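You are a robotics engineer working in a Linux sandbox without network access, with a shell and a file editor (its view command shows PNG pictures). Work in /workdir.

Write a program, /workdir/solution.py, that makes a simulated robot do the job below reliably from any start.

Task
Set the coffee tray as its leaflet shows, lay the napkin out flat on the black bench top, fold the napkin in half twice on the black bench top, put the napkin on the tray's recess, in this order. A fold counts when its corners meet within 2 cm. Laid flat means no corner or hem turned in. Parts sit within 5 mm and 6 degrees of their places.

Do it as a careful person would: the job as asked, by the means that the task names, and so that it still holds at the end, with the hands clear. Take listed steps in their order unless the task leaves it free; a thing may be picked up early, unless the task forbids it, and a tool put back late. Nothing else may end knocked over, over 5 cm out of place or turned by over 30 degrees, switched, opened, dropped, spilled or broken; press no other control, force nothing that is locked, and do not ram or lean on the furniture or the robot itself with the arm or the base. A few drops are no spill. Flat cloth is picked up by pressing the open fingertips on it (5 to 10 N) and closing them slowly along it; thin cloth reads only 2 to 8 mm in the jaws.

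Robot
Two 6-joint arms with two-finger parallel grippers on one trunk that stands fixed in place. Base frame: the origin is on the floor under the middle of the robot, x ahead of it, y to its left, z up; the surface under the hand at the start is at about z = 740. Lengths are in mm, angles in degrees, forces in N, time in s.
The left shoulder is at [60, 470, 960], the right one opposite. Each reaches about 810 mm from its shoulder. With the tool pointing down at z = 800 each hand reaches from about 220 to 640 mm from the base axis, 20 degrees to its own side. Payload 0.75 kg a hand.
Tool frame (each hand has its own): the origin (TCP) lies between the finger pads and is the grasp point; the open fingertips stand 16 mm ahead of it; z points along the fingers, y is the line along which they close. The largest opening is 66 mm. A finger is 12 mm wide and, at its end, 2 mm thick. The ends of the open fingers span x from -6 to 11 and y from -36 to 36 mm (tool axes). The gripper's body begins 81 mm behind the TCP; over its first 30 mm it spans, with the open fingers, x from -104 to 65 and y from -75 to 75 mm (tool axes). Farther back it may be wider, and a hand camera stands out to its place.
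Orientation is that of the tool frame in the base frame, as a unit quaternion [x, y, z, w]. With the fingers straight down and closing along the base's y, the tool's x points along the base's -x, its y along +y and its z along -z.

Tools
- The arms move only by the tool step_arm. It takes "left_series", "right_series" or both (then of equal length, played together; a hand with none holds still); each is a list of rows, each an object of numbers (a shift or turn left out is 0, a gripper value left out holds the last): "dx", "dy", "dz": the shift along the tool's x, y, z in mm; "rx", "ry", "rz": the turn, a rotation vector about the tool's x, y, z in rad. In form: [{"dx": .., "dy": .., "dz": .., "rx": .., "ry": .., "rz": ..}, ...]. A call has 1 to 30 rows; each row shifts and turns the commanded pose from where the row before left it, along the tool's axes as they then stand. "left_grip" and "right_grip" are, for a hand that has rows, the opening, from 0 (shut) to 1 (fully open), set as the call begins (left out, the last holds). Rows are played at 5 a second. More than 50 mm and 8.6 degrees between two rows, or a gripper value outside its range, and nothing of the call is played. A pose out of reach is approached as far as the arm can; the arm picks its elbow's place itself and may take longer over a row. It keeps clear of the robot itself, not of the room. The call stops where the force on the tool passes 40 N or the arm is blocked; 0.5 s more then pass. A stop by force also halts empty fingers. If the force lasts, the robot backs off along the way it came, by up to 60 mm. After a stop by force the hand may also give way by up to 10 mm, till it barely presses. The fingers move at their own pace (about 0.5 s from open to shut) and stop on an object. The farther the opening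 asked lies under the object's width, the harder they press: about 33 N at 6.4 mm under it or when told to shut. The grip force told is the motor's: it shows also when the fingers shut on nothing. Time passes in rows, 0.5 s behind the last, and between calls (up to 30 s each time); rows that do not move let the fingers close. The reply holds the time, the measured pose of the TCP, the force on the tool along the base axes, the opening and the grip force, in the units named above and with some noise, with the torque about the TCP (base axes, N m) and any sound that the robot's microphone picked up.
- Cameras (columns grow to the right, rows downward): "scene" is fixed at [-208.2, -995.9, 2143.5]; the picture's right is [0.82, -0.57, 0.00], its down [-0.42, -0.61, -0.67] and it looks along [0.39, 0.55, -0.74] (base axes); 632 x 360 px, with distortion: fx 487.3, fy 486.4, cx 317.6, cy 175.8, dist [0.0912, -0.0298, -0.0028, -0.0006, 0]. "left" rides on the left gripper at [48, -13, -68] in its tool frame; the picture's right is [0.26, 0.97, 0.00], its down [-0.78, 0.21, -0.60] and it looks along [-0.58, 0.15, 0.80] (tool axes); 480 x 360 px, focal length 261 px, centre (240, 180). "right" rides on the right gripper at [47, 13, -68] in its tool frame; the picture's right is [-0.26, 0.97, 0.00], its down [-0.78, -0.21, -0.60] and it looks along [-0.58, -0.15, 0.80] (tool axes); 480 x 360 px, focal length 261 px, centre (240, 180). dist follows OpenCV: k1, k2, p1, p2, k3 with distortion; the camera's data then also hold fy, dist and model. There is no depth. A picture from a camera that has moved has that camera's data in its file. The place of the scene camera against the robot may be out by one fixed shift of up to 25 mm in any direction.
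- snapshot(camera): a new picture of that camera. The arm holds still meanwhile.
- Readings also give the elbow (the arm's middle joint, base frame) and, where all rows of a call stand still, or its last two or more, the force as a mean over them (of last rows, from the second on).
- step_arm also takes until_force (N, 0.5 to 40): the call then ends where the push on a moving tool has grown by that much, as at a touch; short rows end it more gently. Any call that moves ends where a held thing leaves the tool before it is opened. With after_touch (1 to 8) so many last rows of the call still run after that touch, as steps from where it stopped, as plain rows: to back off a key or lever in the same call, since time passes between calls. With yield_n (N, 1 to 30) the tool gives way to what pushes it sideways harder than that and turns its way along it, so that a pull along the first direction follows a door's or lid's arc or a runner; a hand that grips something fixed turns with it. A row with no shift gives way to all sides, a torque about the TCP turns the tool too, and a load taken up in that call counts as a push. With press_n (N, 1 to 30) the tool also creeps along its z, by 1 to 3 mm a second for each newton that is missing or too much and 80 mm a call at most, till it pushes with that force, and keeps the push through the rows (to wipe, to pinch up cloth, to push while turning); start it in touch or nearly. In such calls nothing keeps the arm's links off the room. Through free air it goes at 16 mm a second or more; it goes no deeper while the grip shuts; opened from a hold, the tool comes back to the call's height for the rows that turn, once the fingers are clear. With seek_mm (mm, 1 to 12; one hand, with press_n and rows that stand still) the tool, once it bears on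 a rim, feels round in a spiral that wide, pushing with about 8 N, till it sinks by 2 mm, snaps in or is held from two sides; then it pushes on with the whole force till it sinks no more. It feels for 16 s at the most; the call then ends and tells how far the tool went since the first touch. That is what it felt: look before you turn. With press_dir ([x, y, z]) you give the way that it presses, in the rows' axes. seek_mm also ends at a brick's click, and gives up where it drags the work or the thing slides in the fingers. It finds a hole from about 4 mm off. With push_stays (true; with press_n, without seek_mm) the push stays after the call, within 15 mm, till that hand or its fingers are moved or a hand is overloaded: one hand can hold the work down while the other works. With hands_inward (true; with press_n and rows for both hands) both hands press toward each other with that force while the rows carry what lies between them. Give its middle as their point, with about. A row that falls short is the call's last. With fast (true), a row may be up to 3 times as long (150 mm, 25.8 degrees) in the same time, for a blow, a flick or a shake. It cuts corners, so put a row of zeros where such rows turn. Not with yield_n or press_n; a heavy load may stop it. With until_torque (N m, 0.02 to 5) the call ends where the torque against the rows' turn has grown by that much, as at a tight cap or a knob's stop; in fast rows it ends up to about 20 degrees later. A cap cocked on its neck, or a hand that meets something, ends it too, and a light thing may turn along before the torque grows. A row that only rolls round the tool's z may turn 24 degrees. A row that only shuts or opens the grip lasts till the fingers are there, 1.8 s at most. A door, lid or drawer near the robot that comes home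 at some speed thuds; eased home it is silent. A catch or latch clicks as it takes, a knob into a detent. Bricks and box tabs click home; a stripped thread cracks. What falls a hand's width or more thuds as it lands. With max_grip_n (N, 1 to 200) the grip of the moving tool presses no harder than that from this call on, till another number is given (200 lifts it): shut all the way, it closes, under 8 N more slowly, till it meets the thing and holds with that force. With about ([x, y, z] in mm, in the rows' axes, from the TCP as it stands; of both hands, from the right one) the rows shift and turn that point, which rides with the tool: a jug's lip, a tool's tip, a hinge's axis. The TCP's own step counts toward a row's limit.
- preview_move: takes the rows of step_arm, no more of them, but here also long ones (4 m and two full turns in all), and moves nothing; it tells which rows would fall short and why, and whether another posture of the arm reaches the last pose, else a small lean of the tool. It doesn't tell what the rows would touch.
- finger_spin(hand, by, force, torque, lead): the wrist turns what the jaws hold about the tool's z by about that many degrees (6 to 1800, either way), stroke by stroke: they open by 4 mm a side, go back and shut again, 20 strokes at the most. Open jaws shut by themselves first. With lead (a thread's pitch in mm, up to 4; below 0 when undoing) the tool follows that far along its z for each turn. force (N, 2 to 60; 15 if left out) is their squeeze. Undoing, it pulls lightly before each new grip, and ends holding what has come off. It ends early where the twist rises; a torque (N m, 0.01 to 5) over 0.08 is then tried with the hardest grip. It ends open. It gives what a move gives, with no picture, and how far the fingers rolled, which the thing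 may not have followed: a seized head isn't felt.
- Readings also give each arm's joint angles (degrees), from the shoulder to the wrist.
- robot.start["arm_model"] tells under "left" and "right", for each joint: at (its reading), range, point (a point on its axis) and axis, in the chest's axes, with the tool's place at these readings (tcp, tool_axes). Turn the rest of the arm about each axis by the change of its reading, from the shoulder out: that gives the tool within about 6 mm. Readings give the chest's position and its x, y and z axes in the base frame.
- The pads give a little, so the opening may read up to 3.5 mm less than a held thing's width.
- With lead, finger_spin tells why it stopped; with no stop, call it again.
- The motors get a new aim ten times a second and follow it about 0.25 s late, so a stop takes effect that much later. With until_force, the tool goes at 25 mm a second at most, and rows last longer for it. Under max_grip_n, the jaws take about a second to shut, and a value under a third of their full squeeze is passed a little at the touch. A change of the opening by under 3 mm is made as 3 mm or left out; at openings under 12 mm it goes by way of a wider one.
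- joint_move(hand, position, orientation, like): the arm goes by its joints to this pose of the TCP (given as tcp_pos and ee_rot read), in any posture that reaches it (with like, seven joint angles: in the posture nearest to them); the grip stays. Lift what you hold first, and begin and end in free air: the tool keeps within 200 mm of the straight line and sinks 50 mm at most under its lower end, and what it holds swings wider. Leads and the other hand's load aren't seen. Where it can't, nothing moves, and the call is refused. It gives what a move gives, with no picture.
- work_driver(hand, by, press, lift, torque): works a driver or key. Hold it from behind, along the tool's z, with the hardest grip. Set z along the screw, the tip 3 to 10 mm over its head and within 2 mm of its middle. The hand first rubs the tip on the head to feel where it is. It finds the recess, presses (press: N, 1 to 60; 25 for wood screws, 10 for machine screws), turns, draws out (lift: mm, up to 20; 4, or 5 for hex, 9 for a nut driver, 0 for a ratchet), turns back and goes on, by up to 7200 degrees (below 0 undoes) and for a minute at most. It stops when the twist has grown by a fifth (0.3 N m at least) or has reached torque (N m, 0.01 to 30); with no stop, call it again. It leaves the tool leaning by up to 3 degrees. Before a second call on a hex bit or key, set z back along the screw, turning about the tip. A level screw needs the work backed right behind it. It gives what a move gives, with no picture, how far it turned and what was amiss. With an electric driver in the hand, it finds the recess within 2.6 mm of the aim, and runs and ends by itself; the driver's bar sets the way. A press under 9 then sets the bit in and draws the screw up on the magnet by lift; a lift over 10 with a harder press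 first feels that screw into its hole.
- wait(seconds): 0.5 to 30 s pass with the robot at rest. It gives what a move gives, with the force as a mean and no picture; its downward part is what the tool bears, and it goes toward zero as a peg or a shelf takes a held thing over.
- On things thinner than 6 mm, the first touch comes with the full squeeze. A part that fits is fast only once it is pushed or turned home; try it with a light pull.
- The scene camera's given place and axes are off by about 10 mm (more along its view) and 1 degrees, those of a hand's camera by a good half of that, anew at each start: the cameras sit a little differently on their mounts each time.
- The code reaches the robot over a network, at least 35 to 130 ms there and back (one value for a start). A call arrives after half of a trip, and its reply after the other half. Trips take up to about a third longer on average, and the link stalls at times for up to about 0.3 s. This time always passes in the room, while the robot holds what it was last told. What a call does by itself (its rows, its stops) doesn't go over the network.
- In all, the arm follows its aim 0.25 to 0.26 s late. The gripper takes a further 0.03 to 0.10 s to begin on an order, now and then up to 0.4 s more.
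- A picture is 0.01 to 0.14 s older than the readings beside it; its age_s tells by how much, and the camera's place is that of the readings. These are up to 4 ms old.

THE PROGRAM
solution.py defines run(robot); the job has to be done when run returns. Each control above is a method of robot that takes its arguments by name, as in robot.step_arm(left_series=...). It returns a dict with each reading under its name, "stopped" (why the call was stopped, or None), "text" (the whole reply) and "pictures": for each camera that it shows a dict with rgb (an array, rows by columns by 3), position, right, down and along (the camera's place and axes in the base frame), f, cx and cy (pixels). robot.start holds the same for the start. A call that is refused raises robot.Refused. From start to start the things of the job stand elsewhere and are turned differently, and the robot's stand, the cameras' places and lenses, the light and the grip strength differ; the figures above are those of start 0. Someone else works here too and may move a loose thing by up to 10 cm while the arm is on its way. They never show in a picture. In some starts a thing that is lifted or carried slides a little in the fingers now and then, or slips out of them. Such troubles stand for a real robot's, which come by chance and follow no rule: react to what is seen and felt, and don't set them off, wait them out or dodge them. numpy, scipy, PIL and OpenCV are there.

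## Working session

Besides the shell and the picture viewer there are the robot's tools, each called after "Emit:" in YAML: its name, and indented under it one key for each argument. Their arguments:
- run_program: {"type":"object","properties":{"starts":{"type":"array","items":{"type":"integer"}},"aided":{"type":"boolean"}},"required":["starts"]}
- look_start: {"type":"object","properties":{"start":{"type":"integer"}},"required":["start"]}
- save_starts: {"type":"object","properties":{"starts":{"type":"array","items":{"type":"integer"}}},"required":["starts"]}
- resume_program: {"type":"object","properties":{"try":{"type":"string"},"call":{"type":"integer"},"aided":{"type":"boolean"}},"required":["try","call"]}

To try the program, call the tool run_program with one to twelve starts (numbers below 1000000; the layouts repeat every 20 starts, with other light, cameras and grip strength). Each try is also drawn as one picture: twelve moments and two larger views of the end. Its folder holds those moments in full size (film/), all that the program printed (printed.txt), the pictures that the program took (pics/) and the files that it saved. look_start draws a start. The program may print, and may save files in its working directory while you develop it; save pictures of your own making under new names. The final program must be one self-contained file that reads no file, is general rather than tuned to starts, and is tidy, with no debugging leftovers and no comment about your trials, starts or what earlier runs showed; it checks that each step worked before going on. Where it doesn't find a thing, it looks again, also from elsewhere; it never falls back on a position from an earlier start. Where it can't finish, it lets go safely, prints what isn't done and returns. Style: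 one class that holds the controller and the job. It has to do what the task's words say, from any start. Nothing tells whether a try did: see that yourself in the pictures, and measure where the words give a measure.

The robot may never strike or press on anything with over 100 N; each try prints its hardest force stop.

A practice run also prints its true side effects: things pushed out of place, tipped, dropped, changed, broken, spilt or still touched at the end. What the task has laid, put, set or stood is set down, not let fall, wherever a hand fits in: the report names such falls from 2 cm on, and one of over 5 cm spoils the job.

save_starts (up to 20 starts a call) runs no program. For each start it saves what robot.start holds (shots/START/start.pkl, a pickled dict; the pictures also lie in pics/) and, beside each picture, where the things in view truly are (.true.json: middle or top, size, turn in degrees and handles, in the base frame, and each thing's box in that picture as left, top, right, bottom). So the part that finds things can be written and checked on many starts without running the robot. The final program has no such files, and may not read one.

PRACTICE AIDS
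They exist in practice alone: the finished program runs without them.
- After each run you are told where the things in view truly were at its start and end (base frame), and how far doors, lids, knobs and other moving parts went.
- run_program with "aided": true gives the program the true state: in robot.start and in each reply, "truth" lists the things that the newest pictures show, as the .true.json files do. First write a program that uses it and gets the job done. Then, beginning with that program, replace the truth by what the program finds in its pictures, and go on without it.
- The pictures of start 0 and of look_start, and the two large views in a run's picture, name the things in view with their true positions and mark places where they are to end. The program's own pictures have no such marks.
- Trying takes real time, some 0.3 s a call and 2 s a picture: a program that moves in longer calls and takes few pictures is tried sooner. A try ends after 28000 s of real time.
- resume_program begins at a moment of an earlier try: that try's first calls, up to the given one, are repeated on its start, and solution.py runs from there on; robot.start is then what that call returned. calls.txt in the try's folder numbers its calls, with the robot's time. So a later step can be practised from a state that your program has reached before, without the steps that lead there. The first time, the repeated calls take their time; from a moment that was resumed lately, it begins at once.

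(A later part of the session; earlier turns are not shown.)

Emit:
run_program:
  starts: [40,42,46,48,51,53,54,55,56,57,58,59]
  aided: true

```text
start 40: the program ran to its end; ended at 2058 s after 1052 calls; force stops 0; side effects: none; picture: runs/116_start40/film.png
truly, at the start (base frame, mm): small water glass middle [610.0, -238.0, 776.0], turned -57.0 degrees; brass candle dish middle [503.0, -238.0, 746.0], turned -80.0 degrees; mini pumpkin middle [724.0, -266.0, 763.0], turned -94.0 degrees; red sugar pot middle [415.0, -242.0, 759.0], turned -90.0 degrees; little cream jug middle [333.0, -235.0, 766.0], turned -163.0 degrees; little saucer middle [381.0, -321.0, 748.0], turned -96.0 degrees; green coffee cup middle [298.0, -318.0, 765.0], turned -84.0 degrees; wooden sugar lid middle [482.0, -319.0, 753.0], turned -84.0 degrees; night light candle middle [590.0, -313.0, 751.0], turned -112.0 degrees; napkin middle [500.0, 206.0, 757.0], its own corners [[496.0, 313.0, 742.0], [491.0, 222.0, 740.0], [450.0, 119.0, 741.0], [461.0, 116.0, 743.0]], 21% lying open; black bench top top [545.0, 33.0, 740.0], turned 90.0 degrees; tray's recess top [391.0, -72.0, 748.0], turned -90.0 degrees; raffia spool middle [395.0, -435.0, 754.0], turned -90.0 degrees; stem tape middle [475.0, -435.0, 749.0], turned -90.0 degrees; votive middle [555.0, -430.0, 753.0], turned -90.0 degrees; pin frog middle [315.0, -435.0, 750.0], turned -90.0 degrees
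truly, at the end (base frame, mm): small water glass middle [592.0, 1.0, 784.0], turned -87.0 degrees; mini pumpkin middle [594.0, -143.0, 771.0], turned -90.0 degrees; red sugar pot middle [522.0, 0.0, 767.0], turned -60.0 degrees; little cream jug middle [523.0, -71.0, 774.0], turned -90.0 degrees; green coffee cup middle [523.0, -153.0, 778.0], turned -88.0 degrees; wooden sugar lid middle [523.0, 1.0, 792.0], turned -52.0 degrees; night light candle middle [593.0, -73.0, 763.0], turned -82.0 degrees; napkin middle [361.0, 234.0, 747.0], its own corners [[417.0, 152.0, 749.0], [417.0, 166.0, 744.0], [409.0, 154.0, 742.0], [421.0, 158.0, 741.0]], 25% lying open; black bench top top [545.0, 33.0, 740.0], turned 90.0 degrees; tray's recess top [391.0, -72.0, 748.0], turned -90.0 degrees; pin frog middle [315.0, -435.0, 750.0], turned -90.0 degrees; raffia spool middle [395.0, -435.0, 754.0], turned -90.0 degrees; brown box right front ear middle [317.0, -592.0, 741.0], turned to -0.0 degrees (shut 90.0, open 0.0); brown box inner wall middle [430.0, -532.0, 741.0], turned to -0.0 degrees (shut 90.0, open 0.0); stem tape middle [475.0, -435.0, 749.0], turned -90.0 degrees; brown box wall top middle [430.0, -561.0, 741.0], turned to -0.0 degrees (shut 90.0, open 0.0)
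truly, parts that move: brown box right front ear turns from 90 (shut) to 0 (open) degrees: -0 at the start, -0 to -0 on the way, -0 at the end; brown box inner wall turns from 90 (shut) to 0 (open) degrees: -0 at the start, -0 to -0 on the way, -0 at the end; brown box wall top turns from 90 (shut) to 0 (open) degrees: -0 at the start, -0 to -0 on the way, -0 at the end

start 42: the program ran to its end; ended at 1775 s after 957 calls; force stops 0; side effects: none; picture: runs/116_start42/film.png
truly, at the start (base frame, mm): small water glass middle [723.0, -265.0, 776.0], turned 140.0 degrees; brass candle dish middle [681.0, -425.0, 746.0], turned 75.0 degrees; mini pumpkin middle [696.0, -350.0, 763.0], turned 99.0 degrees; red sugar pot middle [354.0, -461.0, 759.0], turned -77.0 degrees; little cream jug middle [536.0, -343.0, 766.0], turned 96.0 degrees; little saucer middle [430.0, -359.0, 748.0], turned 71.0 degrees; green coffee cup middle [300.0, -361.0, 765.0], turned -79.0 degrees; wooden sugar lid middle [494.0, -455.0, 753.0], turned -147.0 degrees; night light candle middle [602.0, -407.0, 751.0], turned 108.0 degrees; napkin middle [416.0, 140.0, 760.0], its own corners [[466.0, 237.0, 741.0], [413.0, 145.0, 741.0], [336.0, 71.0, 741.0], [308.0, 143.0, 741.0]], 22% lying open; black bench top top [545.0, -67.0, 740.0], turned 90.0 degrees; tray's recess top [391.0, -172.0, 748.0], turned -90.0 degrees; raffia spool middle [395.0, -535.0, 754.0], turned -90.0 degrees; oak coffee tray middle [460.0, -172.0, 749.0], turned -90.0 degrees; stem tape middle [475.0, -535.0, 749.0], turned -90.0 degrees; pin frog middle [315.0, -535.0, 750.0], turned -90.0 degrees
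truly, at the end (base frame, mm): small water glass middle [594.0, -99.0, 784.0], turned 141.0 degrees; brass candle dish middle [594.0, -173.0, 754.0], turned 27.0 degrees; mini pumpkin middle [593.0, -245.0, 771.0], turned 127.0 degrees; red sugar pot middle [521.0, -100.0, 767.0], turned -155.0 degrees; little cream jug middle [523.0, -172.0, 774.0], turned -90.0 degrees; little saucer middle [523.0, -244.0, 756.0], turned 95.0 degrees; green coffee cup middle [523.0, -253.0, 778.0], turned -89.0 degrees; wooden sugar lid middle [521.0, -100.0, 792.0], turned -129.0 degrees; night light candle middle [593.0, -172.0, 763.0], turned 180.0 degrees; napkin middle [457.0, 151.0, 742.0], its own corners [[629.0, 48.0, 746.0], [357.0, -23.0, 753.0], [276.0, 256.0, 743.0], [563.0, 326.0, 741.0]], 97% lying open; black bench top top [545.0, -67.0, 740.0], turned 90.0 degrees; tray's recess top [390.0, -172.0, 748.0], turned -90.0 degrees; pin frog middle [315.0, -535.0, 750.0], turned -90.0 degrees; raffia spool middle [395.0, -535.0, 754.0], turned -90.0 degrees; stem tape middle [475.0, -535.0, 749.0], turned -90.0 degrees; brown box inner wall middle [430.0, -632.0, 741.0], turned to -0.0 degrees (shut 90.0, open 0.0)
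truly, parts that move: brown box inner wall turns from 90 (shut) to 0 (open) degrees: -0 at the start, -0 to -0 on the way, -0 at the end

start 46: the program ran to its end; ended at 1048 s after 562 calls; force stops 0; side effects: none; picture: runs/116_start46/film.png
truly, at the start (base frame, mm): small water glass middle [548.0, -233.0, 776.0], turned -114.0 degrees; brass candle dish middle [656.0, -239.0, 746.0], turned 157.0 degrees; mini pumpkin middle [730.0, -250.0, 763.0], turned -97.0 degrees; red sugar pot middle [460.0, -245.0, 759.0], turned 172.0 degrees; little cream jug middle [291.0, -229.0, 766.0], turned -66.0 degrees; little saucer middle [441.0, -350.0, 748.0], turned 59.0 degrees; green coffee cup middle [289.0, -348.0, 765.0], turned -51.0 degrees; wooden sugar lid middle [369.0, -231.0, 753.0], turned 95.0 degrees; night light candle middle [562.0, -305.0, 751.0], turned -78.0 degrees; napkin middle [435.0, 245.0, 759.0], its own corners [[498.0, 324.0, 748.0], [430.0, 253.0, 741.0], [379.0, 155.0, 741.0], [449.0, 191.0, 750.0]], 19% lying open; black bench top top [545.0, 33.0, 740.0], turned 90.0 degrees; tray's recess top [391.0, -72.0, 748.0], turned -90.0 degrees; stem tape middle [475.0, -435.0, 749.0], turned -90.0 degrees; votive middle [555.0, -430.0, 753.0], turned -90.0 degrees; raffia spool middle [395.0, -435.0, 754.0], turned -90.0 degrees; pin frog middle [315.0, -435.0, 750.0], turned -90.0 degrees
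truly, at the end (base frame, mm): small water glass middle [590.0, 1.0, 784.0], turned -6.0 degrees; red sugar pot middle [520.0, -1.0, 767.0], turned 177.0 degrees; wooden sugar lid middle [520.0, -1.0, 792.0], turned 24.0 degrees; napkin middle [348.0, 239.0, 747.0], its own corners [[405.0, 155.0, 743.0], [418.0, 172.0, 746.0], [390.0, 160.0, 750.0], [407.0, 171.0, 745.0]], 24% lying open; black bench top top [545.0, 33.0, 740.0], turned 90.0 degrees; pin frog middle [315.0, -435.0, 750.0], turned -90.0 degrees; raffia spool middle [395.0, -435.0, 754.0], turned -90.0 degrees; brown box right front ear middle [317.0, -592.0, 741.0], turned to -0.0 degrees (shut 90.0, open 0.0); brown box inner wall middle [430.0, -532.0, 741.0], turned to -0.0 degrees (shut 90.0, open 0.0); stem tape middle [475.0, -435.0, 749.0], turned -90.0 degrees; brown box wall top middle [430.0, -561.0, 741.0], turned to -0.0 degrees (shut 90.0, open 0.0); brown box front wall middle [430.0, -591.0, 741.0], turned to -0.0 degrees (shut 90.0, open 0.0); brown box right side middle [317.0, -699.0, 741.0], turned to -0.0 degrees (shut 90.0, open 0.0); votive middle [555.0, -430.0, 753.0], turned -90.0 degrees; brown box middle [430.0, -699.0, 741.0], turned -180.0 degrees; cinnamon bundle middle [580.0, -520.0, 749.0], turned -90.0 degrees
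truly, parts that move: brown box right front ear turns from 90 (shut) to 0 (open) degrees: -0 at the start, -0 to -0 on the way, -0 at the end; brown box inner wall turns from 90 (shut) to 0 (open) degrees: -0 at the start, -0 to -0 on the way, -0 at the end; brown box wall top turns from 90 (shut) to 0 (open) degrees: -0 at the start, -0 to -0 on the way, -0 at the end; brown box front wall turns from 90 (shut) to 0 (open) degrees: -0 at the start, -0 to -0 on the way, -0 at the end; brown box right side turns from 90 (shut) to 0 (open) degrees: -0 at the start, -0 to -0 on the way, -0 at the end

start 48: the program ran to its end; ended at 742 s after 386 calls; force stops 1, the hardest at 40 N; side effects: none; picture: runs/116_start48/film.png
truly, at the start (base frame, mm): small water glass middle [686.0, -183.0, 776.0], turned 91.0 degrees; brass candle dish middle [517.0, -239.0, 746.0], turned -94.0 degrees; mini pumpkin middle [610.0, -271.0, 763.0], turned -153.0 degrees; red sugar pot middle [414.0, -235.0, 759.0], turned -70.0 degrees; little cream jug middle [307.0, -240.0, 766.0], turned -98.0 degrees; little saucer middle [387.0, -320.0, 748.0], turned -90.0 degrees; green coffee cup middle [289.0, -318.0, 765.0], turned -165.0 degrees; wooden sugar lid middle [465.0, -320.0, 753.0], turned -90.0 degrees; night light candle middle [537.0, -301.0, 751.0], turned -84.0 degrees; napkin middle [415.0, 225.0, 760.0], its own corners [[468.0, 327.0, 741.0], [405.0, 249.0, 741.0], [287.0, 175.0, 741.0], [370.0, 192.0, 754.0]], 21% lying open; black bench top top [545.0, 33.0, 740.0], turned 90.0 degrees; tray's recess top [391.0, -72.0, 748.0], turned -90.0 degrees; oak coffee tray middle [460.0, -72.0, 749.0], turned -90.0 degrees; raffia spool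 middle [395.0, -435.0, 754.0], turned -90.0 degrees; pin frog middle [315.0, -435.0, 750.0], turned -90.0 degrees; stem tape middle [475.0, -435.0, 749.0], turned -90.0 degrees
truly, at the end (base frame, mm): small water glass middle [550.0, 92.0, 784.0], turned 122.0 degrees; brass candle dish middle [571.0, 23.0, 754.0], turned -115.0 degrees; mini pumpkin middle [591.0, -54.0, 768.0], turned 82.0 degrees; red sugar pot middle [414.0, -235.0, 759.0], turned -70.0 degrees; little cream jug middle [307.0, -240.0, 766.0], turned -98.0 degrees; little saucer middle [387.0, -320.0, 748.0], turned -90.0 degrees; green coffee cup middle [289.0, -318.0, 765.0], turned -165.0 degrees; night light candle middle [605.0, -5.0, 765.0], turned -75.0 degrees; napkin middle [415.0, 225.0, 760.0], its own corners [[468.0, 327.0, 741.0], [405.0, 249.0, 741.0], [287.0, 175.0, 741.0], [370.0, 192.0, 754.0]], 21% lying open; black bench top top [545.0, 33.0, 740.0], turned 90.0 degrees; tray's recess top [374.0, -29.0, 748.0], turned -76.0 degrees; pin frog middle [315.0, -435.0, 750.0], turned -90.0 degrees; raffia spool middle [395.0, -435.0, 754.0], turned -90.0 degrees; brown box right front ear middle [317.0, -592.0, 741.0], turned to -0.0 degrees (shut 90.0, open 0.0); brown box inner wall middle [430.0, -532.0, 741.0], turned to -0.0 degrees (shut 90.0, open 0.0); stem tape middle [475.0, -435.0, 749.0], turned -90.0 degrees
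truly, parts that move: brown box inner wall turns from 90 (shut) to 0 (open) degrees: -0 at the start, -0 to -0 on the way, -0 at the end; brown box wall top turns from 90 (shut) to 0 (open) degrees: -0 at the start, -0 to -0 on the way, -0 at the end; brown box front wall turns from 90 (shut) to 0 (open) degrees: -0 at the start, -0 to -0 on the way, -0 at the end; brown box left front ear turns from 90 (shut) to 0 (open) degrees: -0 at the start, -0 to -0 on the way, -0 at the end; brown box right front ear turns from 90 (shut) to 0 (open) degrees: -0 at the start, -0 to -0 on the way, -0 at the end

start 51: the program ran to its end; ended at 857 s after 444 calls; force stops 0; side effects: none; picture: runs/116_start51/film.png
truly, at the start (base frame, mm): small water glass middle [676.0, -197.0, 776.0], turned -16.0 degrees; brass candle dish middle [748.0, -299.0, 746.0], turned 82.0 degrees; mini pumpkin middle [646.0, -283.0, 763.0], turned 15.0 degrees; red sugar pot middle [425.0, -241.0, 759.0], turned -103.0 degrees; little cream jug middle [337.0, -238.0, 766.0], turned -3.0 degrees; little saucer middle [387.0, -320.0, 748.0], turned -90.0 degrees; green coffee cup middle [307.0, -320.0, 765.0], turned -90.0 degrees; wooden sugar lid middle [466.0, -327.0, 753.0], turned -95.0 degrees; night light candle middle [532.0, -295.0, 751.0], turned 102.0 degrees; napkin middle [461.0, 221.0, 756.0], its own corners [[462.0, 345.0, 745.0], [453.0, 248.0, 741.0], [408.0, 118.0, 741.0], [457.0, 208.0, 758.0]], 23% lying open; black bench top top [545.0, 33.0, 740.0], turned 90.0 degrees; tray's recess top [391.0, -72.0, 748.0], turned -90.0 degrees; raffia spool middle [395.0, -435.0, 754.0], turned -90.0 degrees; pin frog middle [315.0, -435.0, 750.0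], turned -90.0 degrees; stem tape middle [475.0, -435.0, 749.0], turned -90.0 degrees; oak coffee tray middle [460.0, -72.0, 749.0], turned -90.0 degrees
truly, at the end (base frame, mm): small water glass middle [590.0, -1.0, 784.0], turned -23.0 degrees; brass candle dish middle [591.0, -74.0, 754.0], turned 118.0 degrees; mini pumpkin middle [590.0, -148.0, 771.0], turned 55.0 degrees; red sugar pot middle [520.0, -1.0, 767.0], turned -88.0 degrees; little cream jug middle [519.0, -74.0, 774.0], turned -89.0 degrees; little saucer middle [520.0, -145.0, 756.0], turned -54.0 degrees; green coffee cup middle [520.0, -154.0, 778.0], turned -88.0 degrees; wooden sugar lid middle [519.0, -1.0, 792.0], turned -72.0 degrees; night light candle middle [592.0, -74.0, 763.0], turned 120.0 degrees; napkin middle [367.0, 233.0, 747.0], its own corners [[422.0, 153.0, 741.0], [424.0, 165.0, 751.0], [428.0, 155.0, 743.0], [428.0, 165.0, 741.0]], 25% lying open; black bench top top [545.0, 33.0, 740.0], turned 90.0 degrees; tray's recess top [389.0, -73.0, 748.0], turned -90.0 degrees; pin frog middle [315.0, -435.0, 750.0], turned -90.0 degrees; raffia spool middle [395.0, -435.0, 754.0], turned -90.0 degrees; brown box right front ear middle [317.0, -592.0, 741.0], turned to -0.0 degrees (shut 90.0, open 0.0); brown box inner wall middle [430.0, -532.0, 741.0], turned to -0.0 degrees (shut 90.0, open 0.0)
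truly, parts that move: brown box right front ear turns from 90 (shut) to 0 (open) degrees: -0 at the start, -0 to -0 on the way, -0 at the end; brown box inner wall turns from 90 (shut) to 0 (open) degrees: -0 at the start, -0 to -0 on the way, -0 at the end

start 53: the program ran to its end; ended at 1633 s after 827 calls; force stops 0; side effects: none; picture: runs/116_start53/film.png
truly, at the start (base frame, mm): small water glass middle [597.0, -153.0, 776.0], turned -92.0 degrees; brass candle dish middle [509.0, -164.0, 746.0], turned -83.0 degrees; mini pumpkin middle [604.0, -225.0, 763.0], turned -86.0 degrees; red sugar pot middle [414.0, -143.0, 759.0], turned -74.0 degrees; little cream jug middle [334.0, -129.0, 766.0], turned 69.0 degrees; little saucer middle [387.0, -220.0, 748.0], turned -90.0 degrees; green coffee cup middle [300.0, -226.0, 765.0], turned 106.0 degrees; wooden sugar lid middle [471.0, -234.0, 753.0], turned 0.0 degrees; night light candle middle [682.0, -209.0, 751.0], turned 21.0 degrees; napkin middle [478.0, 300.0, 755.0], its own corners [[500.0, 413.0, 741.0], [460.0, 335.0, 741.0], [339.0, 251.0, 741.0], [481.0, 225.0, 745.0]], 26% lying open; black bench top top [545.0, 133.0, 740.0], turned 90.0 degrees; tray's recess top [391.0, 28.0, 748.0], turned -90.0 degrees; oak coffee tray middle [460.0, 28.0, 749.0], turned -90.0 degrees; pin frog middle [315.0, -335.0, 750.0], turned -90.0 degrees; raffia spool middle [395.0, -335.0, 754.0], turned -90.0 degrees; stem tape middle [475.0, -335.0, 749.0], turned -90.0 degrees
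truly, at the end (base frame, mm): small water glass middle [591.0, 100.0, 784.0], turned -68.0 degrees; brass candle dish middle [593.0, 25.0, 754.0], turned -19.0 degrees; mini pumpkin middle [591.0, -47.0, 771.0], turned -57.0 degrees; red sugar pot middle [521.0, 100.0, 767.0], turned -2.0 degrees; little cream jug middle [521.0, 27.0, 774.0], turned -91.0 degrees; little saucer middle [520.0, -46.0, 756.0], turned -85.0 degrees; green coffee cup middle [518.0, -56.0, 778.0], turned -92.0 degrees; wooden sugar lid middle [522.0, 100.0, 792.0], turned 54.0 degrees; night light candle middle [592.0, 26.0, 763.0], turned 47.0 degrees; napkin middle [534.0, 425.0, 754.0], its own corners [[484.0, 389.0, 747.0], [522.0, 415.0, 741.0], [498.0, 384.0, 741.0], [498.0, 384.0, 742.0]], 22% lying open; tray's recess top [390.0, 27.0, 748.0], turned -90.0 degrees; brown box right front ear middle [317.0, -492.0, 741.0], turned to -0.0 degrees (shut 90.0, open 0.0); pin frog middle [315.0, -335.0, 750.0], turned -90.0 degrees; raffia spool middle [395.0, -335.0, 754.0], turned -90.0 degrees; brown box inner wall middle [430.0, -432.0, 741.0], turned to -0.0 degrees (shut 90.0, open 0.0); brown box wall top middle [430.0, -461.0, 741.0], turned to -0.0 degrees (shut 90.0, open 0.0)
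truly, parts that move: brown box right front ear turns from 90 (shut) to 0 (open) degrees: -0 at the start, -0 to -0 on the way, -0 at the end; brown box inner wall turns from 90 (shut) to 0 (open) degrees: -0 at the start, -0 to -0 on the way, -0 at the end; brown box wall top turns from 90 (shut) to 0 (open) degrees: -0 at the start, -0 to -0 on the way, -0 at the end; brown box right side turns from 90 (shut) to 0 (open) degrees: -0 at the start, -0 to -0 on the way, -0 at the end

start 54: the program ran to its end; ended at 1709 s after 959 calls; force stops 0; side effects: none; picture: runs/116_start54/film.png
truly, at the start (base frame, mm): small water glass middle [697.0, -239.0, 776.0], turned -1.0 degrees; brass candle dish middle [525.0, -351.0, 746.0], turned -9.0 degrees; mini pumpkin middle [692.0, -410.0, 763.0], turned -45.0 degrees; red sugar pot middle [430.0, -341.0, 759.0], turned -92.0 degrees; little cream jug middle [319.0, -344.0, 766.0], turned 90.0 degrees; little saucer middle [388.0, -422.0, 748.0], turned -89.0 degrees; green coffee cup middle [307.0, -420.0, 765.0], turned -90.0 degrees; wooden sugar lid middle [518.0, -439.0, 753.0], turned 101.0 degrees; night light candle middle [617.0, -408.0, 751.0], turned -22.0 degrees; napkin middle [403.0, 73.0, 756.0], its own corners [[458.0, 170.0, 750.0], [405.0, 103.0, 741.0], [279.0, 5.0, 748.0], [470.0, 54.0, 741.0]], 27% lying open; black bench top top [545.0, -67.0, 740.0], turned 90.0 degrees; tray's recess top [391.0, -172.0, 748.0], turned -90.0 degrees; oak coffee tray middle [460.0, -172.0, 749.0], turned -90.0 degrees; raffia spool middle [395.0, -535.0, 754.0], turned -90.0 degrees; pin frog middle [315.0, -535.0, 750.0], turned -90.0 degrees; stem tape middle [475.0, -535.0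, 749.0], turned -90.0 degrees
truly, at the end (base frame, mm): small water glass middle [592.0, -97.0, 784.0], turned 17.0 degrees; brass candle dish middle [589.0, -172.0, 754.0], turned 34.0 degrees; mini pumpkin middle [591.0, -244.0, 771.0], turned 19.0 degrees; red sugar pot middle [520.0, -100.0, 767.0], turned -99.0 degrees; little cream jug middle [519.0, -171.0, 774.0], turned -90.0 degrees; little saucer middle [521.0, -244.0, 756.0], turned -53.0 degrees; green coffee cup middle [521.0, -250.0, 778.0], turned -87.0 degrees; wooden sugar lid middle [520.0, -100.0, 792.0], turned 102.0 degrees; night light candle middle [591.0, -172.0, 763.0], turned 32.0 degrees; napkin middle [441.0, 157.0, 743.0], its own corners [[323.0, 300.0, 741.0], [283.0, 43.0, 741.0], [556.0, -9.0, 747.0], [601.0, 258.0, 753.0]], 93% lying open; tray's recess top [389.0, -172.0, 748.0], turned -90.0 degrees; pin frog middle [315.0, -535.0, 750.0], turned -90.0 degrees; raffia spool middle [395.0, -535.0, 754.0], turned -90.0 degrees; stem tape middle [475.0, -535.0, 749.0], turned -90.0 degrees; brown box inner wall middle [430.0, -632.0, 741.0], turned to -0.0 degrees (shut 90.0, open 0.0); brown box right front ear middle [317.0, -692.0, 741.0], turned to -0.0 degrees (shut 90.0, open 0.0)
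truly, parts that move: brown box inner wall turns from 90 (shut) to 0 (open) degrees: -0 at the start, -0 to -0 on the way, -0 at the end; brown box right front ear turns from 90 (shut) to 0 (open) degrees: -0 at the start, -0 to -0 on the way, -0 at the end

start 55: the program ran to its end; ended at 921 s after 503 calls; force stops 0; side effects: none; picture: runs/116_start55/film.png
truly, at the start (base frame, mm): small water glass middle [600.0, -250.0, 776.0], turned -89.0 degrees; brass candle dish middle [697.0, -267.0, 746.0], turned 11.0 degrees; mini pumpkin middle [611.0, -322.0, 763.0], turned -100.0 degrees; red sugar pot middle [514.0, -243.0, 759.0], turned 80.0 degrees; little cream jug middle [299.0, -226.0, 766.0], turned -85.0 degrees; little saucer middle [389.0, -308.0, 748.0], turned -101.0 degrees; green coffee cup middle [307.0, -320.0, 765.0], turned -90.0 degrees; wooden sugar lid middle [465.0, -320.0, 753.0], turned -90.0 degrees; night light candle middle [538.0, -324.0, 751.0], turned -113.0 degrees; napkin middle [399.0, 175.0, 760.0], its own corners [[439.0, 279.0, 741.0], [398.0, 198.0, 741.0], [292.0, 108.0, 741.0], [416.0, 177.0, 778.0]], 22% lying open; black bench top top [545.0, 33.0, 740.0], turned 90.0 degrees; tray's recess top [391.0, -72.0, 748.0], turned -90.0 degrees; raffia spool middle [395.0, -435.0, 754.0], turned -90.0 degrees; pin frog middle [315.0, -435.0, 750.0], turned -90.0 degrees; stem tape middle [475.0, -435.0, 749.0], turned -90.0 degrees; votive middle [555.0, -430.0, 753.0], turned -90.0 degrees
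truly, at the end (base frame, mm): small water glass middle [591.0, 1.0, 784.0], turned -125.0 degrees; mini pumpkin middle [594.0, -147.0, 771.0], turned -56.0 degrees; red sugar pot middle [521.0, -1.0, 767.0], turned 93.0 degrees; little cream jug middle [521.0, -72.0, 774.0], turned -89.0 degrees; wooden sugar lid middle [522.0, -1.0, 792.0], turned 138.0 degrees; night light candle middle [594.0, -73.0, 763.0], turned -90.0 degrees; napkin middle [356.0, 232.0, 746.0], its own corners [[428.0, 159.0, 748.0], [427.0, 164.0, 742.0], [406.0, 156.0, 741.0], [426.0, 163.0, 742.0]], 25% lying open; pin frog middle [315.0, -435.0, 750.0], turned -90.0 degrees; raffia spool middle [395.0, -435.0, 754.0], turned -90.0 degrees; brown box right front ear middle [317.0, -592.0, 741.0], turned to -0.0 degrees (shut 90.0, open 0.0); brown box inner wall middle [430.0, -532.0, 741.0], turned to -0.0 degrees (shut 90.0, open 0.0); stem tape middle [475.0, -435.0, 749.0], turned -90.0 degrees; brown box wall top middle [430.0, -561.0, 741.0], turned to -0.0 degrees (shut 90.0, open 0.0); brown box front wall middle [430.0, -591.0, 741.0], turned to -0.0 degrees (shut 90.0, open 0.0); brown box right side middle [317.0, -699.0, 741.0], turned to -0.0 degrees (shut 90.0, open 0.0); votive middle [555.0, -430.0, 753.0], turned -90.0 degrees
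truly, parts that move: brown box right front ear turns from 90 (shut) to 0 (open) degrees: -0 at the start, -0 to -0 on the way, -0 at the end; brown box inner wall turns from 90 (shut) to 0 (open) degrees: -0 at the start, -0 to -0 on the way, -0 at the end; brown box wall top turns from 90 (shut) to 0 (open) degrees: -0 at the start, -0 to -0 on the way, -0 at the end; brown box front wall turns from 90 (shut) to 0 (open) degrees: -0 at the start, -0 to -0 on the way, -0 at the end; brown box right side turns from 90 (shut) to 0 (open) degrees: -0 at the start, -0 to -0 on the way, -0 at the end

start 56: the program ran to its end; ended at 1760 s after 987 calls; force stops 0; side effects: none; picture: runs/116_start56/film.png
truly, at the start (base frame, mm): small water glass middle [593.0, -330.0, 776.0], turned -98.0 degrees; brass candle dish middle [475.0, -332.0, 746.0], turned -88.0 degrees; mini pumpkin middle [696.0, -265.0, 763.0], turned -49.0 degrees; red sugar pot middle [406.0, -330.0, 759.0], turned -86.0 degrees; little cream jug middle [336.0, -331.0, 766.0], turned -96.0 degrees; little saucer middle [389.0, -413.0, 748.0], turned -86.0 degrees; green coffee cup middle [286.0, -414.0, 765.0], turned 112.0 degrees; wooden sugar lid middle [484.0, -405.0, 753.0], turned -86.0 degrees; night light candle middle [759.0, -377.0, 751.0], turned -42.0 degrees; napkin middle [430.0, 156.0, 761.0], its own corners [[428.0, 277.0, 741.0], [425.0, 175.0, 740.0], [343.0, 54.0, 741.0], [377.0, 92.0, 788.0]], 23% lying open; black bench top top [545.0, -67.0, 740.0], turned 90.0 degrees; tray's recess top [391.0, -172.0, 748.0], turned -90.0 degrees; oak coffee tray middle [460.0, -172.0, 749.0], turned -90.0 degrees; raffia spool middle [395.0, -535.0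, 754.0], turned -90.0 degrees; pin frog middle [315.0, -535.0, 750.0], turned -90.0 degrees; stem tape middle [475.0, -535.0, 749.0], turned -90.0 degrees
truly, at the end (base frame, mm): small water glass middle [592.0, -99.0, 784.0], turned -66.0 degrees; brass candle dish middle [592.0, -172.0, 754.0], turned -160.0 degrees; mini pumpkin middle [592.0, -245.0, 771.0], turned -18.0 degrees; red sugar pot middle [521.0, -99.0, 767.0], turned -115.0 degrees; little cream jug middle [522.0, -171.0, 774.0], turned -90.0 degrees; little saucer middle [521.0, -244.0, 756.0], turned -56.0 degrees; green coffee cup middle [521.0, -253.0, 778.0], turned -88.0 degrees; wooden sugar lid middle [522.0, -100.0, 792.0], turned -74.0 degrees; night light candle middle [592.0, -171.0, 763.0], turned -129.0 degrees; napkin middle [361.0, 130.0, 744.0], its own corners [[430.0, 62.0, 757.0], [432.0, 63.0, 741.0], [429.0, 61.0, 741.0], [428.0, 68.0, 740.0]], 25% lying open; black bench top top [545.0, -67.0, 740.0], turned 90.0 degrees; tray's recess top [391.0, -172.0, 748.0], turned -90.0 degrees; pin frog middle [315.0, -535.0, 750.0], turned -90.0 degrees; raffia spool middle [395.0, -535.0, 754.0], turned -90.0 degrees; stem tape middle [475.0, -535.0, 749.0], turned -90.0 degrees; brown box inner wall middle [430.0, -632.0, 741.0], turned to -0.0 degrees (shut 90.0, open 0.0)
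truly, parts that move: brown box inner wall turns from 90 (shut) to 0 (open) degrees: -0 at the start, -0 to -0 on the way, -0 at the end; brown box right front ear turns from 90 (shut) to 0 (open) degrees: -0 at the start, -0 to -0 on the way, -0 at the end; brown box wall top turns from 90 (shut) to 0 (open) degrees: -0 at the start, -0 to -0 on the way, -0 at the end; brown box front wall turns from 90 (shut) to 0 (open) degrees: -0 at the start, -0 to -0 on the way, -0 at the end

start 57: the program ran to its end; ended at 804 s after 418 calls; force stops 0; side effects: none; picture: runs/116_start57/film.png
truly, at the start (base frame, mm): small water glass middle [644.0, -238.0, 776.0], turned -112.0 degrees; brass candle dish middle [524.0, -237.0, 746.0], turned -97.0 degrees; mini pumpkin middle [618.0, -321.0, 763.0], turned -91.0 degrees; red sugar pot middle [431.0, -241.0, 759.0], turned 73.0 degrees; little cream jug middle [326.0, -225.0, 766.0], turned 93.0 degrees; little saucer middle [383.0, -325.0, 748.0], turned -92.0 degrees; green coffee cup middle [307.0, -320.0, 765.0], turned -90.0 degrees; wooden sugar lid middle [465.0, -315.0, 753.0], turned -180.0 degrees; night light candle middle [539.0, -301.0, 751.0], turned -88.0 degrees; napkin middle [394.0, 193.0, 762.0], its own corners [[414.0, 298.0, 741.0], [381.0, 221.0, 741.0], [302.0, 113.0, 741.0], [449.0, 206.0, 768.0]], 20% lying open; black bench top top [545.0, 33.0, 740.0], turned 90.0 degrees; tray's recess top [391.0, -72.0, 748.0], turned -90.0 degrees; raffia spool middle [395.0, -435.0, 754.0], turned -90.0 degrees; stem tape middle [475.0, -435.0, 749.0], turned -90.0 degrees; pin frog middle [315.0, -435.0, 750.0], turned -90.0 degrees; votive middle [555.0, -430.0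, 753.0], turned -90.0 degrees
truly, at the end (base frame, mm): small water glass middle [592.0, 1.0, 784.0], turned -129.0 degrees; brass candle dish middle [593.0, -72.0, 754.0], turned -175.0 degrees; red sugar pot middle [523.0, 2.0, 767.0], turned 85.0 degrees; little cream jug middle [523.0, -71.0, 774.0], turned -90.0 degrees; wooden sugar lid middle [523.0, 2.0, 792.0], turned 6.0 degrees; night light candle middle [592.0, -73.0, 763.0], turned -64.0 degrees; napkin middle [355.0, 228.0, 745.0], its own corners [[426.0, 152.0, 741.0], [429.0, 163.0, 741.0], [411.0, 154.0, 741.0], [427.0, 169.0, 744.0]], 26% lying open; tray's recess top [391.0, -72.0, 748.0], turned -90.0 degrees; pin frog middle [315.0, -435.0, 750.0], turned -90.0 degrees; raffia spool middle [395.0, -435.0, 754.0], turned -90.0 degrees; brown box right front ear middle [317.0, -592.0, 741.0], turned to -0.0 degrees (shut 90.0, open 0.0); brown box inner wall middle [430.0, -532.0, 741.0], turned to -0.0 degrees (shut 90.0, open 0.0); stem tape middle [475.0, -435.0, 749.0], turned -90.0 degrees; brown box wall top middle [430.0, -561.0, 741.0], turned to -0.0 degrees (shut 90.0, open 0.0); brown box front wall middle [430.0, -591.0, 741.0], turned to -0.0 degrees (shut 90.0, open 0.0); brown box right side middle [317.0, -699.0, 741.0], turned to -0.0 degrees (shut 90.0, open 0.0)
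truly, parts that move: brown box right front ear turns from 90 (shut) to 0 (open) degrees: -0 at the start, -0 to -0 on the way, -0 at the end; brown box inner wall turns from 90 (shut) to 0 (open) degrees: -0 at the start, -0 to -0 on the way, -0 at the end; brown box wall top turns from 90 (shut) to 0 (open) degrees: -0 at the start, -0 to -0 on the way, -0 at the end; brown box front wall turns from 90 (shut) to 0 (open) degrees: -0 at the start, -0 to -0 on the way, -0 at the end; brown box right side turns from 90 (shut) to 0 (open) degrees: -0 at the start, -0 to -0 on the way, -0 at the end

start 58: the program ran to its end; ended at 1370 s after 734 calls; force stops 0; side effects: none; picture: runs/116_start58/film.png
truly, at the start (base frame, mm): small water glass middle [719.0, -221.0, 776.0], turned -93.0 degrees; brass candle dish middle [708.0, -390.0, 746.0], turned -120.0 degrees; mini pumpkin middle [694.0, -288.0, 763.0], turned 88.0 degrees; red sugar pot middle [480.0, -338.0, 759.0], turned -21.0 degrees; little cream jug middle [385.0, -346.0, 766.0], turned -89.0 degrees; little saucer middle [391.0, -420.0, 748.0], turned -93.0 degrees; green coffee cup middle [302.0, -410.0, 765.0], turned -92.0 degrees; wooden sugar lid middle [475.0, -425.0, 753.0], turned -91.0 degrees; night light candle middle [546.0, -415.0, 751.0], turned -176.0 degrees; napkin middle [461.0, 151.0, 757.0], its own corners [[473.0, 265.0, 742.0], [462.0, 170.0, 741.0], [375.0, 50.0, 741.0], [509.0, 177.0, 765.0]], 23% lying open; black bench top top [545.0, -67.0, 740.0], turned 90.0 degrees; tray's recess top [391.0, -172.0, 748.0], turned -90.0 degrees; oak coffee tray middle [460.0, -172.0, 749.0], turned -90.0 degrees; raffia spool middle [395.0, -535.0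, 754.0], turned -90.0 degrees; stem tape middle [475.0, -535.0, 749.0], turned -90.0 degrees; pin frog middle [315.0, -535.0, 750.0], turned -90.0 degrees
truly, at the end (base frame, mm): small water glass middle [589.0, -102.0, 784.0], turned -81.0 degrees; brass candle dish middle [589.0, -176.0, 754.0], turned -72.0 degrees; mini pumpkin middle [589.0, -249.0, 771.0], turned 91.0 degrees; red sugar pot middle [520.0, -102.0, 767.0], turned -39.0 degrees; little cream jug middle [520.0, -174.0, 774.0], turned -90.0 degrees; little saucer middle [518.0, -248.0, 756.0], turned -63.0 degrees; green coffee cup middle [519.0, -256.0, 778.0], turned -88.0 degrees; wooden sugar lid middle [520.0, -101.0, 792.0], turned -91.0 degrees; night light candle middle [589.0, -175.0, 763.0], turned -134.0 degrees; napkin middle [366.0, 134.0, 745.0], its own corners [[431.0, 60.0, 741.0], [417.0, 61.0, 756.0], [423.0, 61.0, 758.0], [430.0, 59.0, 741.0]], 25% lying open; black bench top top [545.0, -67.0, 740.0], turned 90.0 degrees; tray's recess top [388.0, -173.0, 748.0], turned -90.0 degrees; pin frog middle [315.0, -535.0, 750.0], turned -90.0 degrees; raffia spool middle [395.0, -535.0, 754.0], turned -90.0 degrees; stem tape middle [475.0, -535.0, 749.0], turned -90.0 degrees; brown box inner wall middle [430.0, -632.0, 741.0], turned to -0.0 degrees (shut 90.0, open 0.0)
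truly, parts that move: brown box inner wall turns from 90 (shut) to 0 (open) degrees: -0 at the start, -0 to -0 on the way, -0 at the end

start 59: the program ran to its end; ended at 861 s after 474 calls; force stops 0; side effects: none; picture: runs/116_start59/film.png
truly, at the start (base frame, mm): small water glass middle [681.0, -197.0, 776.0], turned -161.0 degrees; brass candle dish middle [466.0, -245.0, 746.0], turned 24.0 degrees; mini pumpkin middle [593.0, -242.0, 763.0], turned -55.0 degrees; red sugar pot middle [387.0, -253.0, 759.0], turned -86.0 degrees; little cream jug middle [311.0, -239.0, 766.0], turned -124.0 degrees; little saucer middle [383.0, -360.0, 748.0], turned 95.0 degrees; green coffee cup middle [307.0, -320.0, 765.0], turned -90.0 degrees; wooden sugar lid middle [484.0, -328.0, 753.0], turned -92.0 degrees; night light candle middle [668.0, -323.0, 751.0], turned -88.0 degrees; napkin middle [480.0, 219.0, 761.0], its own corners [[551.0, 317.0, 741.0], [500.0, 231.0, 741.0], [360.0, 159.0, 741.0], [507.0, 199.0, 748.0]], 22% lying open; black bench top top [545.0, 33.0, 740.0], turned 90.0 degrees; tray's recess top [391.0, -72.0, 748.0], turned -90.0 degrees; oak coffee tray middle [460.0, -72.0, 749.0], turned -90.0 degrees; raffia spool middle [395.0, -435.0, 754.0], turned -90.0 degrees; pin frog middle [315.0, -435.0, 750.0], turned -90.0 degrees; stem tape middle [475.0, -435.0, 749.0], turned -90.0 degrees
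truly, at the end (base frame, mm): small water glass middle [595.0, 0.0, 784.0], turned -156.0 degrees; brass candle dish middle [594.0, -71.0, 754.0], turned 21.0 degrees; mini pumpkin middle [593.0, -146.0, 771.0], turned -53.0 degrees; red sugar pot middle [523.0, 1.0, 767.0], turned -51.0 degrees; little cream jug middle [522.0, -71.0, 774.0], turned -86.0 degrees; little saucer middle [522.0, -145.0, 756.0], turned 28.0 degrees; green coffee cup middle [521.0, -154.0, 778.0], turned -89.0 degrees; wooden sugar lid middle [522.0, 1.0, 792.0], turned -79.0 degrees; night light candle middle [593.0, -71.0, 763.0], turned -27.0 degrees; napkin middle [363.0, 225.0, 745.0], its own corners [[439.0, 161.0, 741.0], [415.0, 151.0, 741.0], [442.0, 161.0, 748.0], [436.0, 153.0, 743.0]], 27% lying open; black bench top top [545.0, 33.0, 740.0], turned 90.0 degrees; tray's recess top [391.0, -72.0, 748.0], turned -90.0 degrees; pin frog middle [315.0, -435.0, 750.0], turned -90.0 degrees; raffia spool middle [395.0, -435.0, 754.0], turned -90.0 degrees; brown box right front ear middle [317.0, -592.0, 741.0], turned to -0.0 degrees (shut 90.0, open 0.0); brown box inner wall middle [430.0, -532.0, 741.0], turned to -0.0 degrees (shut 90.0, open 0.0)
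truly, parts that move: brown box right front ear turns from 90 (shut) to 0 (open) degrees: -0 at the start, -0 to -0 on the way, -0 at the end; brown box inner wall turns from 90 (shut) to 0 (open) degrees: -0 at the start, -0 to -0 on the way, -0 at the end
```

```bash
cd /workdir; for d in runs/116_start*; do echo "=== $d"; grep -A14 -E "RESULT|MISHAP" $d/log.txt | cut -c1-170 | tail -16; cat $d/printed.txt | tail -3; done
```

```text
=== runs/116_start40
  File "solution.py", line 2372, in run
    J.do_napkin(); J.log('RESULT done',J.corner_gaps())
    ~~~~~~~~~~~^^
  File "solution.py", line 2250, in do_napkin
    self.look_over_tray(1.6)
    ~~~~~~~~~~~~~~~~~~~^^^^^
  File "solution.py", line 1304, in look_over_tray
    views = self.look_at_tray("right", self.on_tray([95.0, 0.0, RIM_Z + 20]), 270)
  File "solution.py", line 1275, in look_at_tray
    self.calibrate(view, 2.0 if view is views[0] else 0.1)
    ~~~~~~~~~~~~~~^^^^^^^^^^^^^^^^^^^^^^^^^^^^^^^^^^^^^^^^
  File "solution.py", line 701, in calibrate
    self.parts[name] = self.place_of(name)
                       ~~~~~~~~~~~~~^^^^^^
  File "solution.py", line 1108, in place_of
    spec = PARTS[name]
=== runs/116_start42
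1771.5 #956 RESULT budget
1775.2 #957 END
=== runs/116_start46
  File "solution.py", line 2372, in run
    J.do_napkin(); J.log('RESULT done',J.corner_gaps())
    ~~~~~~~~~~~^^
  File "solution.py", line 2250, in do_napkin
    self.look_over_tray(1.6)
    ~~~~~~~~~~~~~~~~~~~^^^^^
  File "solution.py", line 1304, in look_over_tray
    views = self.look_at_tray("right", self.on_tray([95.0, 0.0, RIM_Z + 20]), 270)
  File "solution.py", line 1275, in look_at_tray
    self.calibrate(view, 2.0 if view is views[0] else 0.1)
    ~~~~~~~~~~~~~~^^^^^^^^^^^^^^^^^^^^^^^^^^^^^^^^^^^^^^^^
  File "solution.py", line 701, in calibrate
    self.parts[name] = self.place_of(name)
                       ~~~~~~~~~~~~~^^^^^^
  File "solution.py", line 1108, in place_of
    spec = PARTS[name]
=== runs/116_start48
 737.2 #385 RESULT Traceback (most recent call last):
  File "solution.py", line 2371, in run
    J.mark('cal'); J.set_tray(); J.mark('set'); J.log('SET')
                   ~~~~~~~~~~^^
  File "solution.py", line 1319, in set_tray
    self.set_part(name)
    ~~~~~~~~~~~~~^^^^^^
  File "solution.py", line 1299, in set_part
    raise self.Trouble("the %s could not be set" % name)
<run_path>.CoffeeTrayJob.Trouble: the pumpkin could not be set

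 742.3 #386 END
=== runs/116_start51
  File "solution.py", line 2372, in run
    J.do_napkin(); J.log('RESULT done',J.corner_gaps())
    ~~~~~~~~~~~^^
  File "solution.py", line 2250, in do_napkin
    self.look_over_tray(1.6)
    ~~~~~~~~~~~~~~~~~~~^^^^^
  File "solution.py", line 1304, in look_over_tray
    views = self.look_at_tray("right", self.on_tray([95.0, 0.0, RIM_Z + 20]), 270)
  File "solution.py", line 1275, in look_at_tray
    self.calibrate(view, 2.0 if view is views[0] else 0.1)
    ~~~~~~~~~~~~~~^^^^^^^^^^^^^^^^^^^^^^^^^^^^^^^^^^^^^^^^
  File "solution.py", line 701, in calibrate
    self.parts[name] = self.place_of(name)
                       ~~~~~~~~~~~~~^^^^^^
  File "solution.py", line 1108, in place_of
    spec = PARTS[name]
=== runs/116_start53
1630.0 #826 RESULT budget
1632.5 #827 END
=== runs/116_start54
1705.3 #958 RESULT budget
1709.1 #959 END
=== runs/116_start55
  File "solution.py", line 2372, in run
    J.do_napkin(); J.log('RESULT done',J.corner_gaps())
    ~~~~~~~~~~~^^
  File "solution.py", line 2250, in do_napkin
    self.look_over_tray(1.6)
    ~~~~~~~~~~~~~~~~~~~^^^^^
  File "solution.py", line 1304, in look_over_tray
    views = self.look_at_tray("right", self.on_tray([95.0, 0.0, RIM_Z + 20]), 270)
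  File "solution.py", line 1275, in look_at_tray
    self.calibrate(view, 2.0 if view is views[0] else 0.1)
    ~~~~~~~~~~~~~~^^^^^^^^^^^^^^^^^^^^^^^^^^^^^^^^^^^^^^^^
  File "solution.py", line 701, in calibrate
    self.parts[name] = self.place_of(name)
                       ~~~~~~~~~~~~~^^^^^^
  File "solution.py", line 1108, in place_of
    spec = PARTS[name]
=== runs/116_start56
  File "solution.py", line 2372, in run
    J.do_napkin(); J.log('RESULT done',J.corner_gaps())
    ~~~~~~~~~~~^^
  File "solution.py", line 2250, in do_napkin
    self.look_over_tray(1.6)
    ~~~~~~~~~~~~~~~~~~~^^^^^
  File "solution.py", line 1304, in look_over_tray
    views = self.look_at_tray("right", self.on_tray([95.0, 0.0, RIM_Z + 20]), 270)
  File "solution.py", line 1275, in look_at_tray
    self.calibrate(view, 2.0 if view is views[0] else 0.1)
    ~~~~~~~~~~~~~~^^^^^^^^^^^^^^^^^^^^^^^^^^^^^^^^^^^^^^^^
  File "solution.py", line 701, in calibrate
    self.parts[name] = self.place_of(name)
                       ~~~~~~~~~~~~~^^^^^^
  File "solution.py", line 1108, in place_of
    spec = PARTS[name]
=== runs/116_start57
  File "solution.py", line 2372, in run
    J.do_napkin(); J.log('RESULT done',J.corner_gaps())
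    ~~~~~~~~~~~^^
  File "solution.py", line 2250, in do_napkin
    self.look_over_tray(1.6)
    ~~~~~~~~~~~~~~~~~~~^^^^^
  File "solution.py", line 1304, in look_over_tray
    views = self.look_at_tray("right", self.on_tray([95.0, 0.0, RIM_Z + 20]), 270)
  File "solution.py", line 1275, in look_at_tray
    self.calibrate(view, 2.0 if view is views[0] else 0.1)
    ~~~~~~~~~~~~~~^^^^^^^^^^^^^^^^^^^^^^^^^^^^^^^^^^^^^^^^
  File "solution.py", line 701, in calibrate
    self.parts[name] = self.place_of(name)
                       ~~~~~~~~~~~~~^^^^^^
  File "solution.py", line 1108, in place_of
    spec = PARTS[name]
=== runs/116_start58
  File "solution.py", line 2372, in run
    J.do_napkin(); J.log('RESULT done',J.corner_gaps())
    ~~~~~~~~~~~^^
  File "solution.py", line 2250, in do_napkin
    self.look_over_tray(1.6)
    ~~~~~~~~~~~~~~~~~~~^^^^^
  File "solution.py", line 1304, in look_over_tray
    views = self.look_at_tray("right", self.on_tray([95.0, 0.0, RIM_Z + 20]), 270)
  File "solution.py", line 1275, in look_at_tray
    self.calibrate(view, 2.0 if view is views[0] else 0.1)
    ~~~~~~~~~~~~~~^^^^^^^^^^^^^^^^^^^^^^^^^^^^^^^^^^^^^^^^
  File "solution.py", line 701, in calibrate
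    self.parts[name] = self.place_of(name)
                       ~~~~~~~~~~~~~^^^^^^
  File "solution.py", line 1108, in place_of
    spec = PARTS[name]
=== runs/116_start59
  File "solution.py", line 2372, in run
    J.do_napkin(); J.log('RESULT done',J.corner_gaps())
    ~~~~~~~~~~~^^
  File "solution.py", line 2250, in do_napkin
    self.look_over_tray(1.6)
    ~~~~~~~~~~~~~~~~~~~^^^^^
  File "solution.py", line 1304, in look_over_tray
    views = self.look_at_tray("right", self.on_tray([95.0, 0.0, RIM_Z + 20]), 270)
  File "solution.py", line 1275, in look_at_tray
    self.calibrate(view, 2.0 if view is views[0] else 0.1)
    ~~~~~~~~~~~~~~^^^^^^^^^^^^^^^^^^^^^^^^^^^^^^^^^^^^^^^^
  File "solution.py", line 701, in calibrate
    self.parts[name] = self.place_of(name)
                       ~~~~~~~~~~~~~^^^^^^
  File "solution.py", line 1108, in place_of
    spec = PARTS[name]
```

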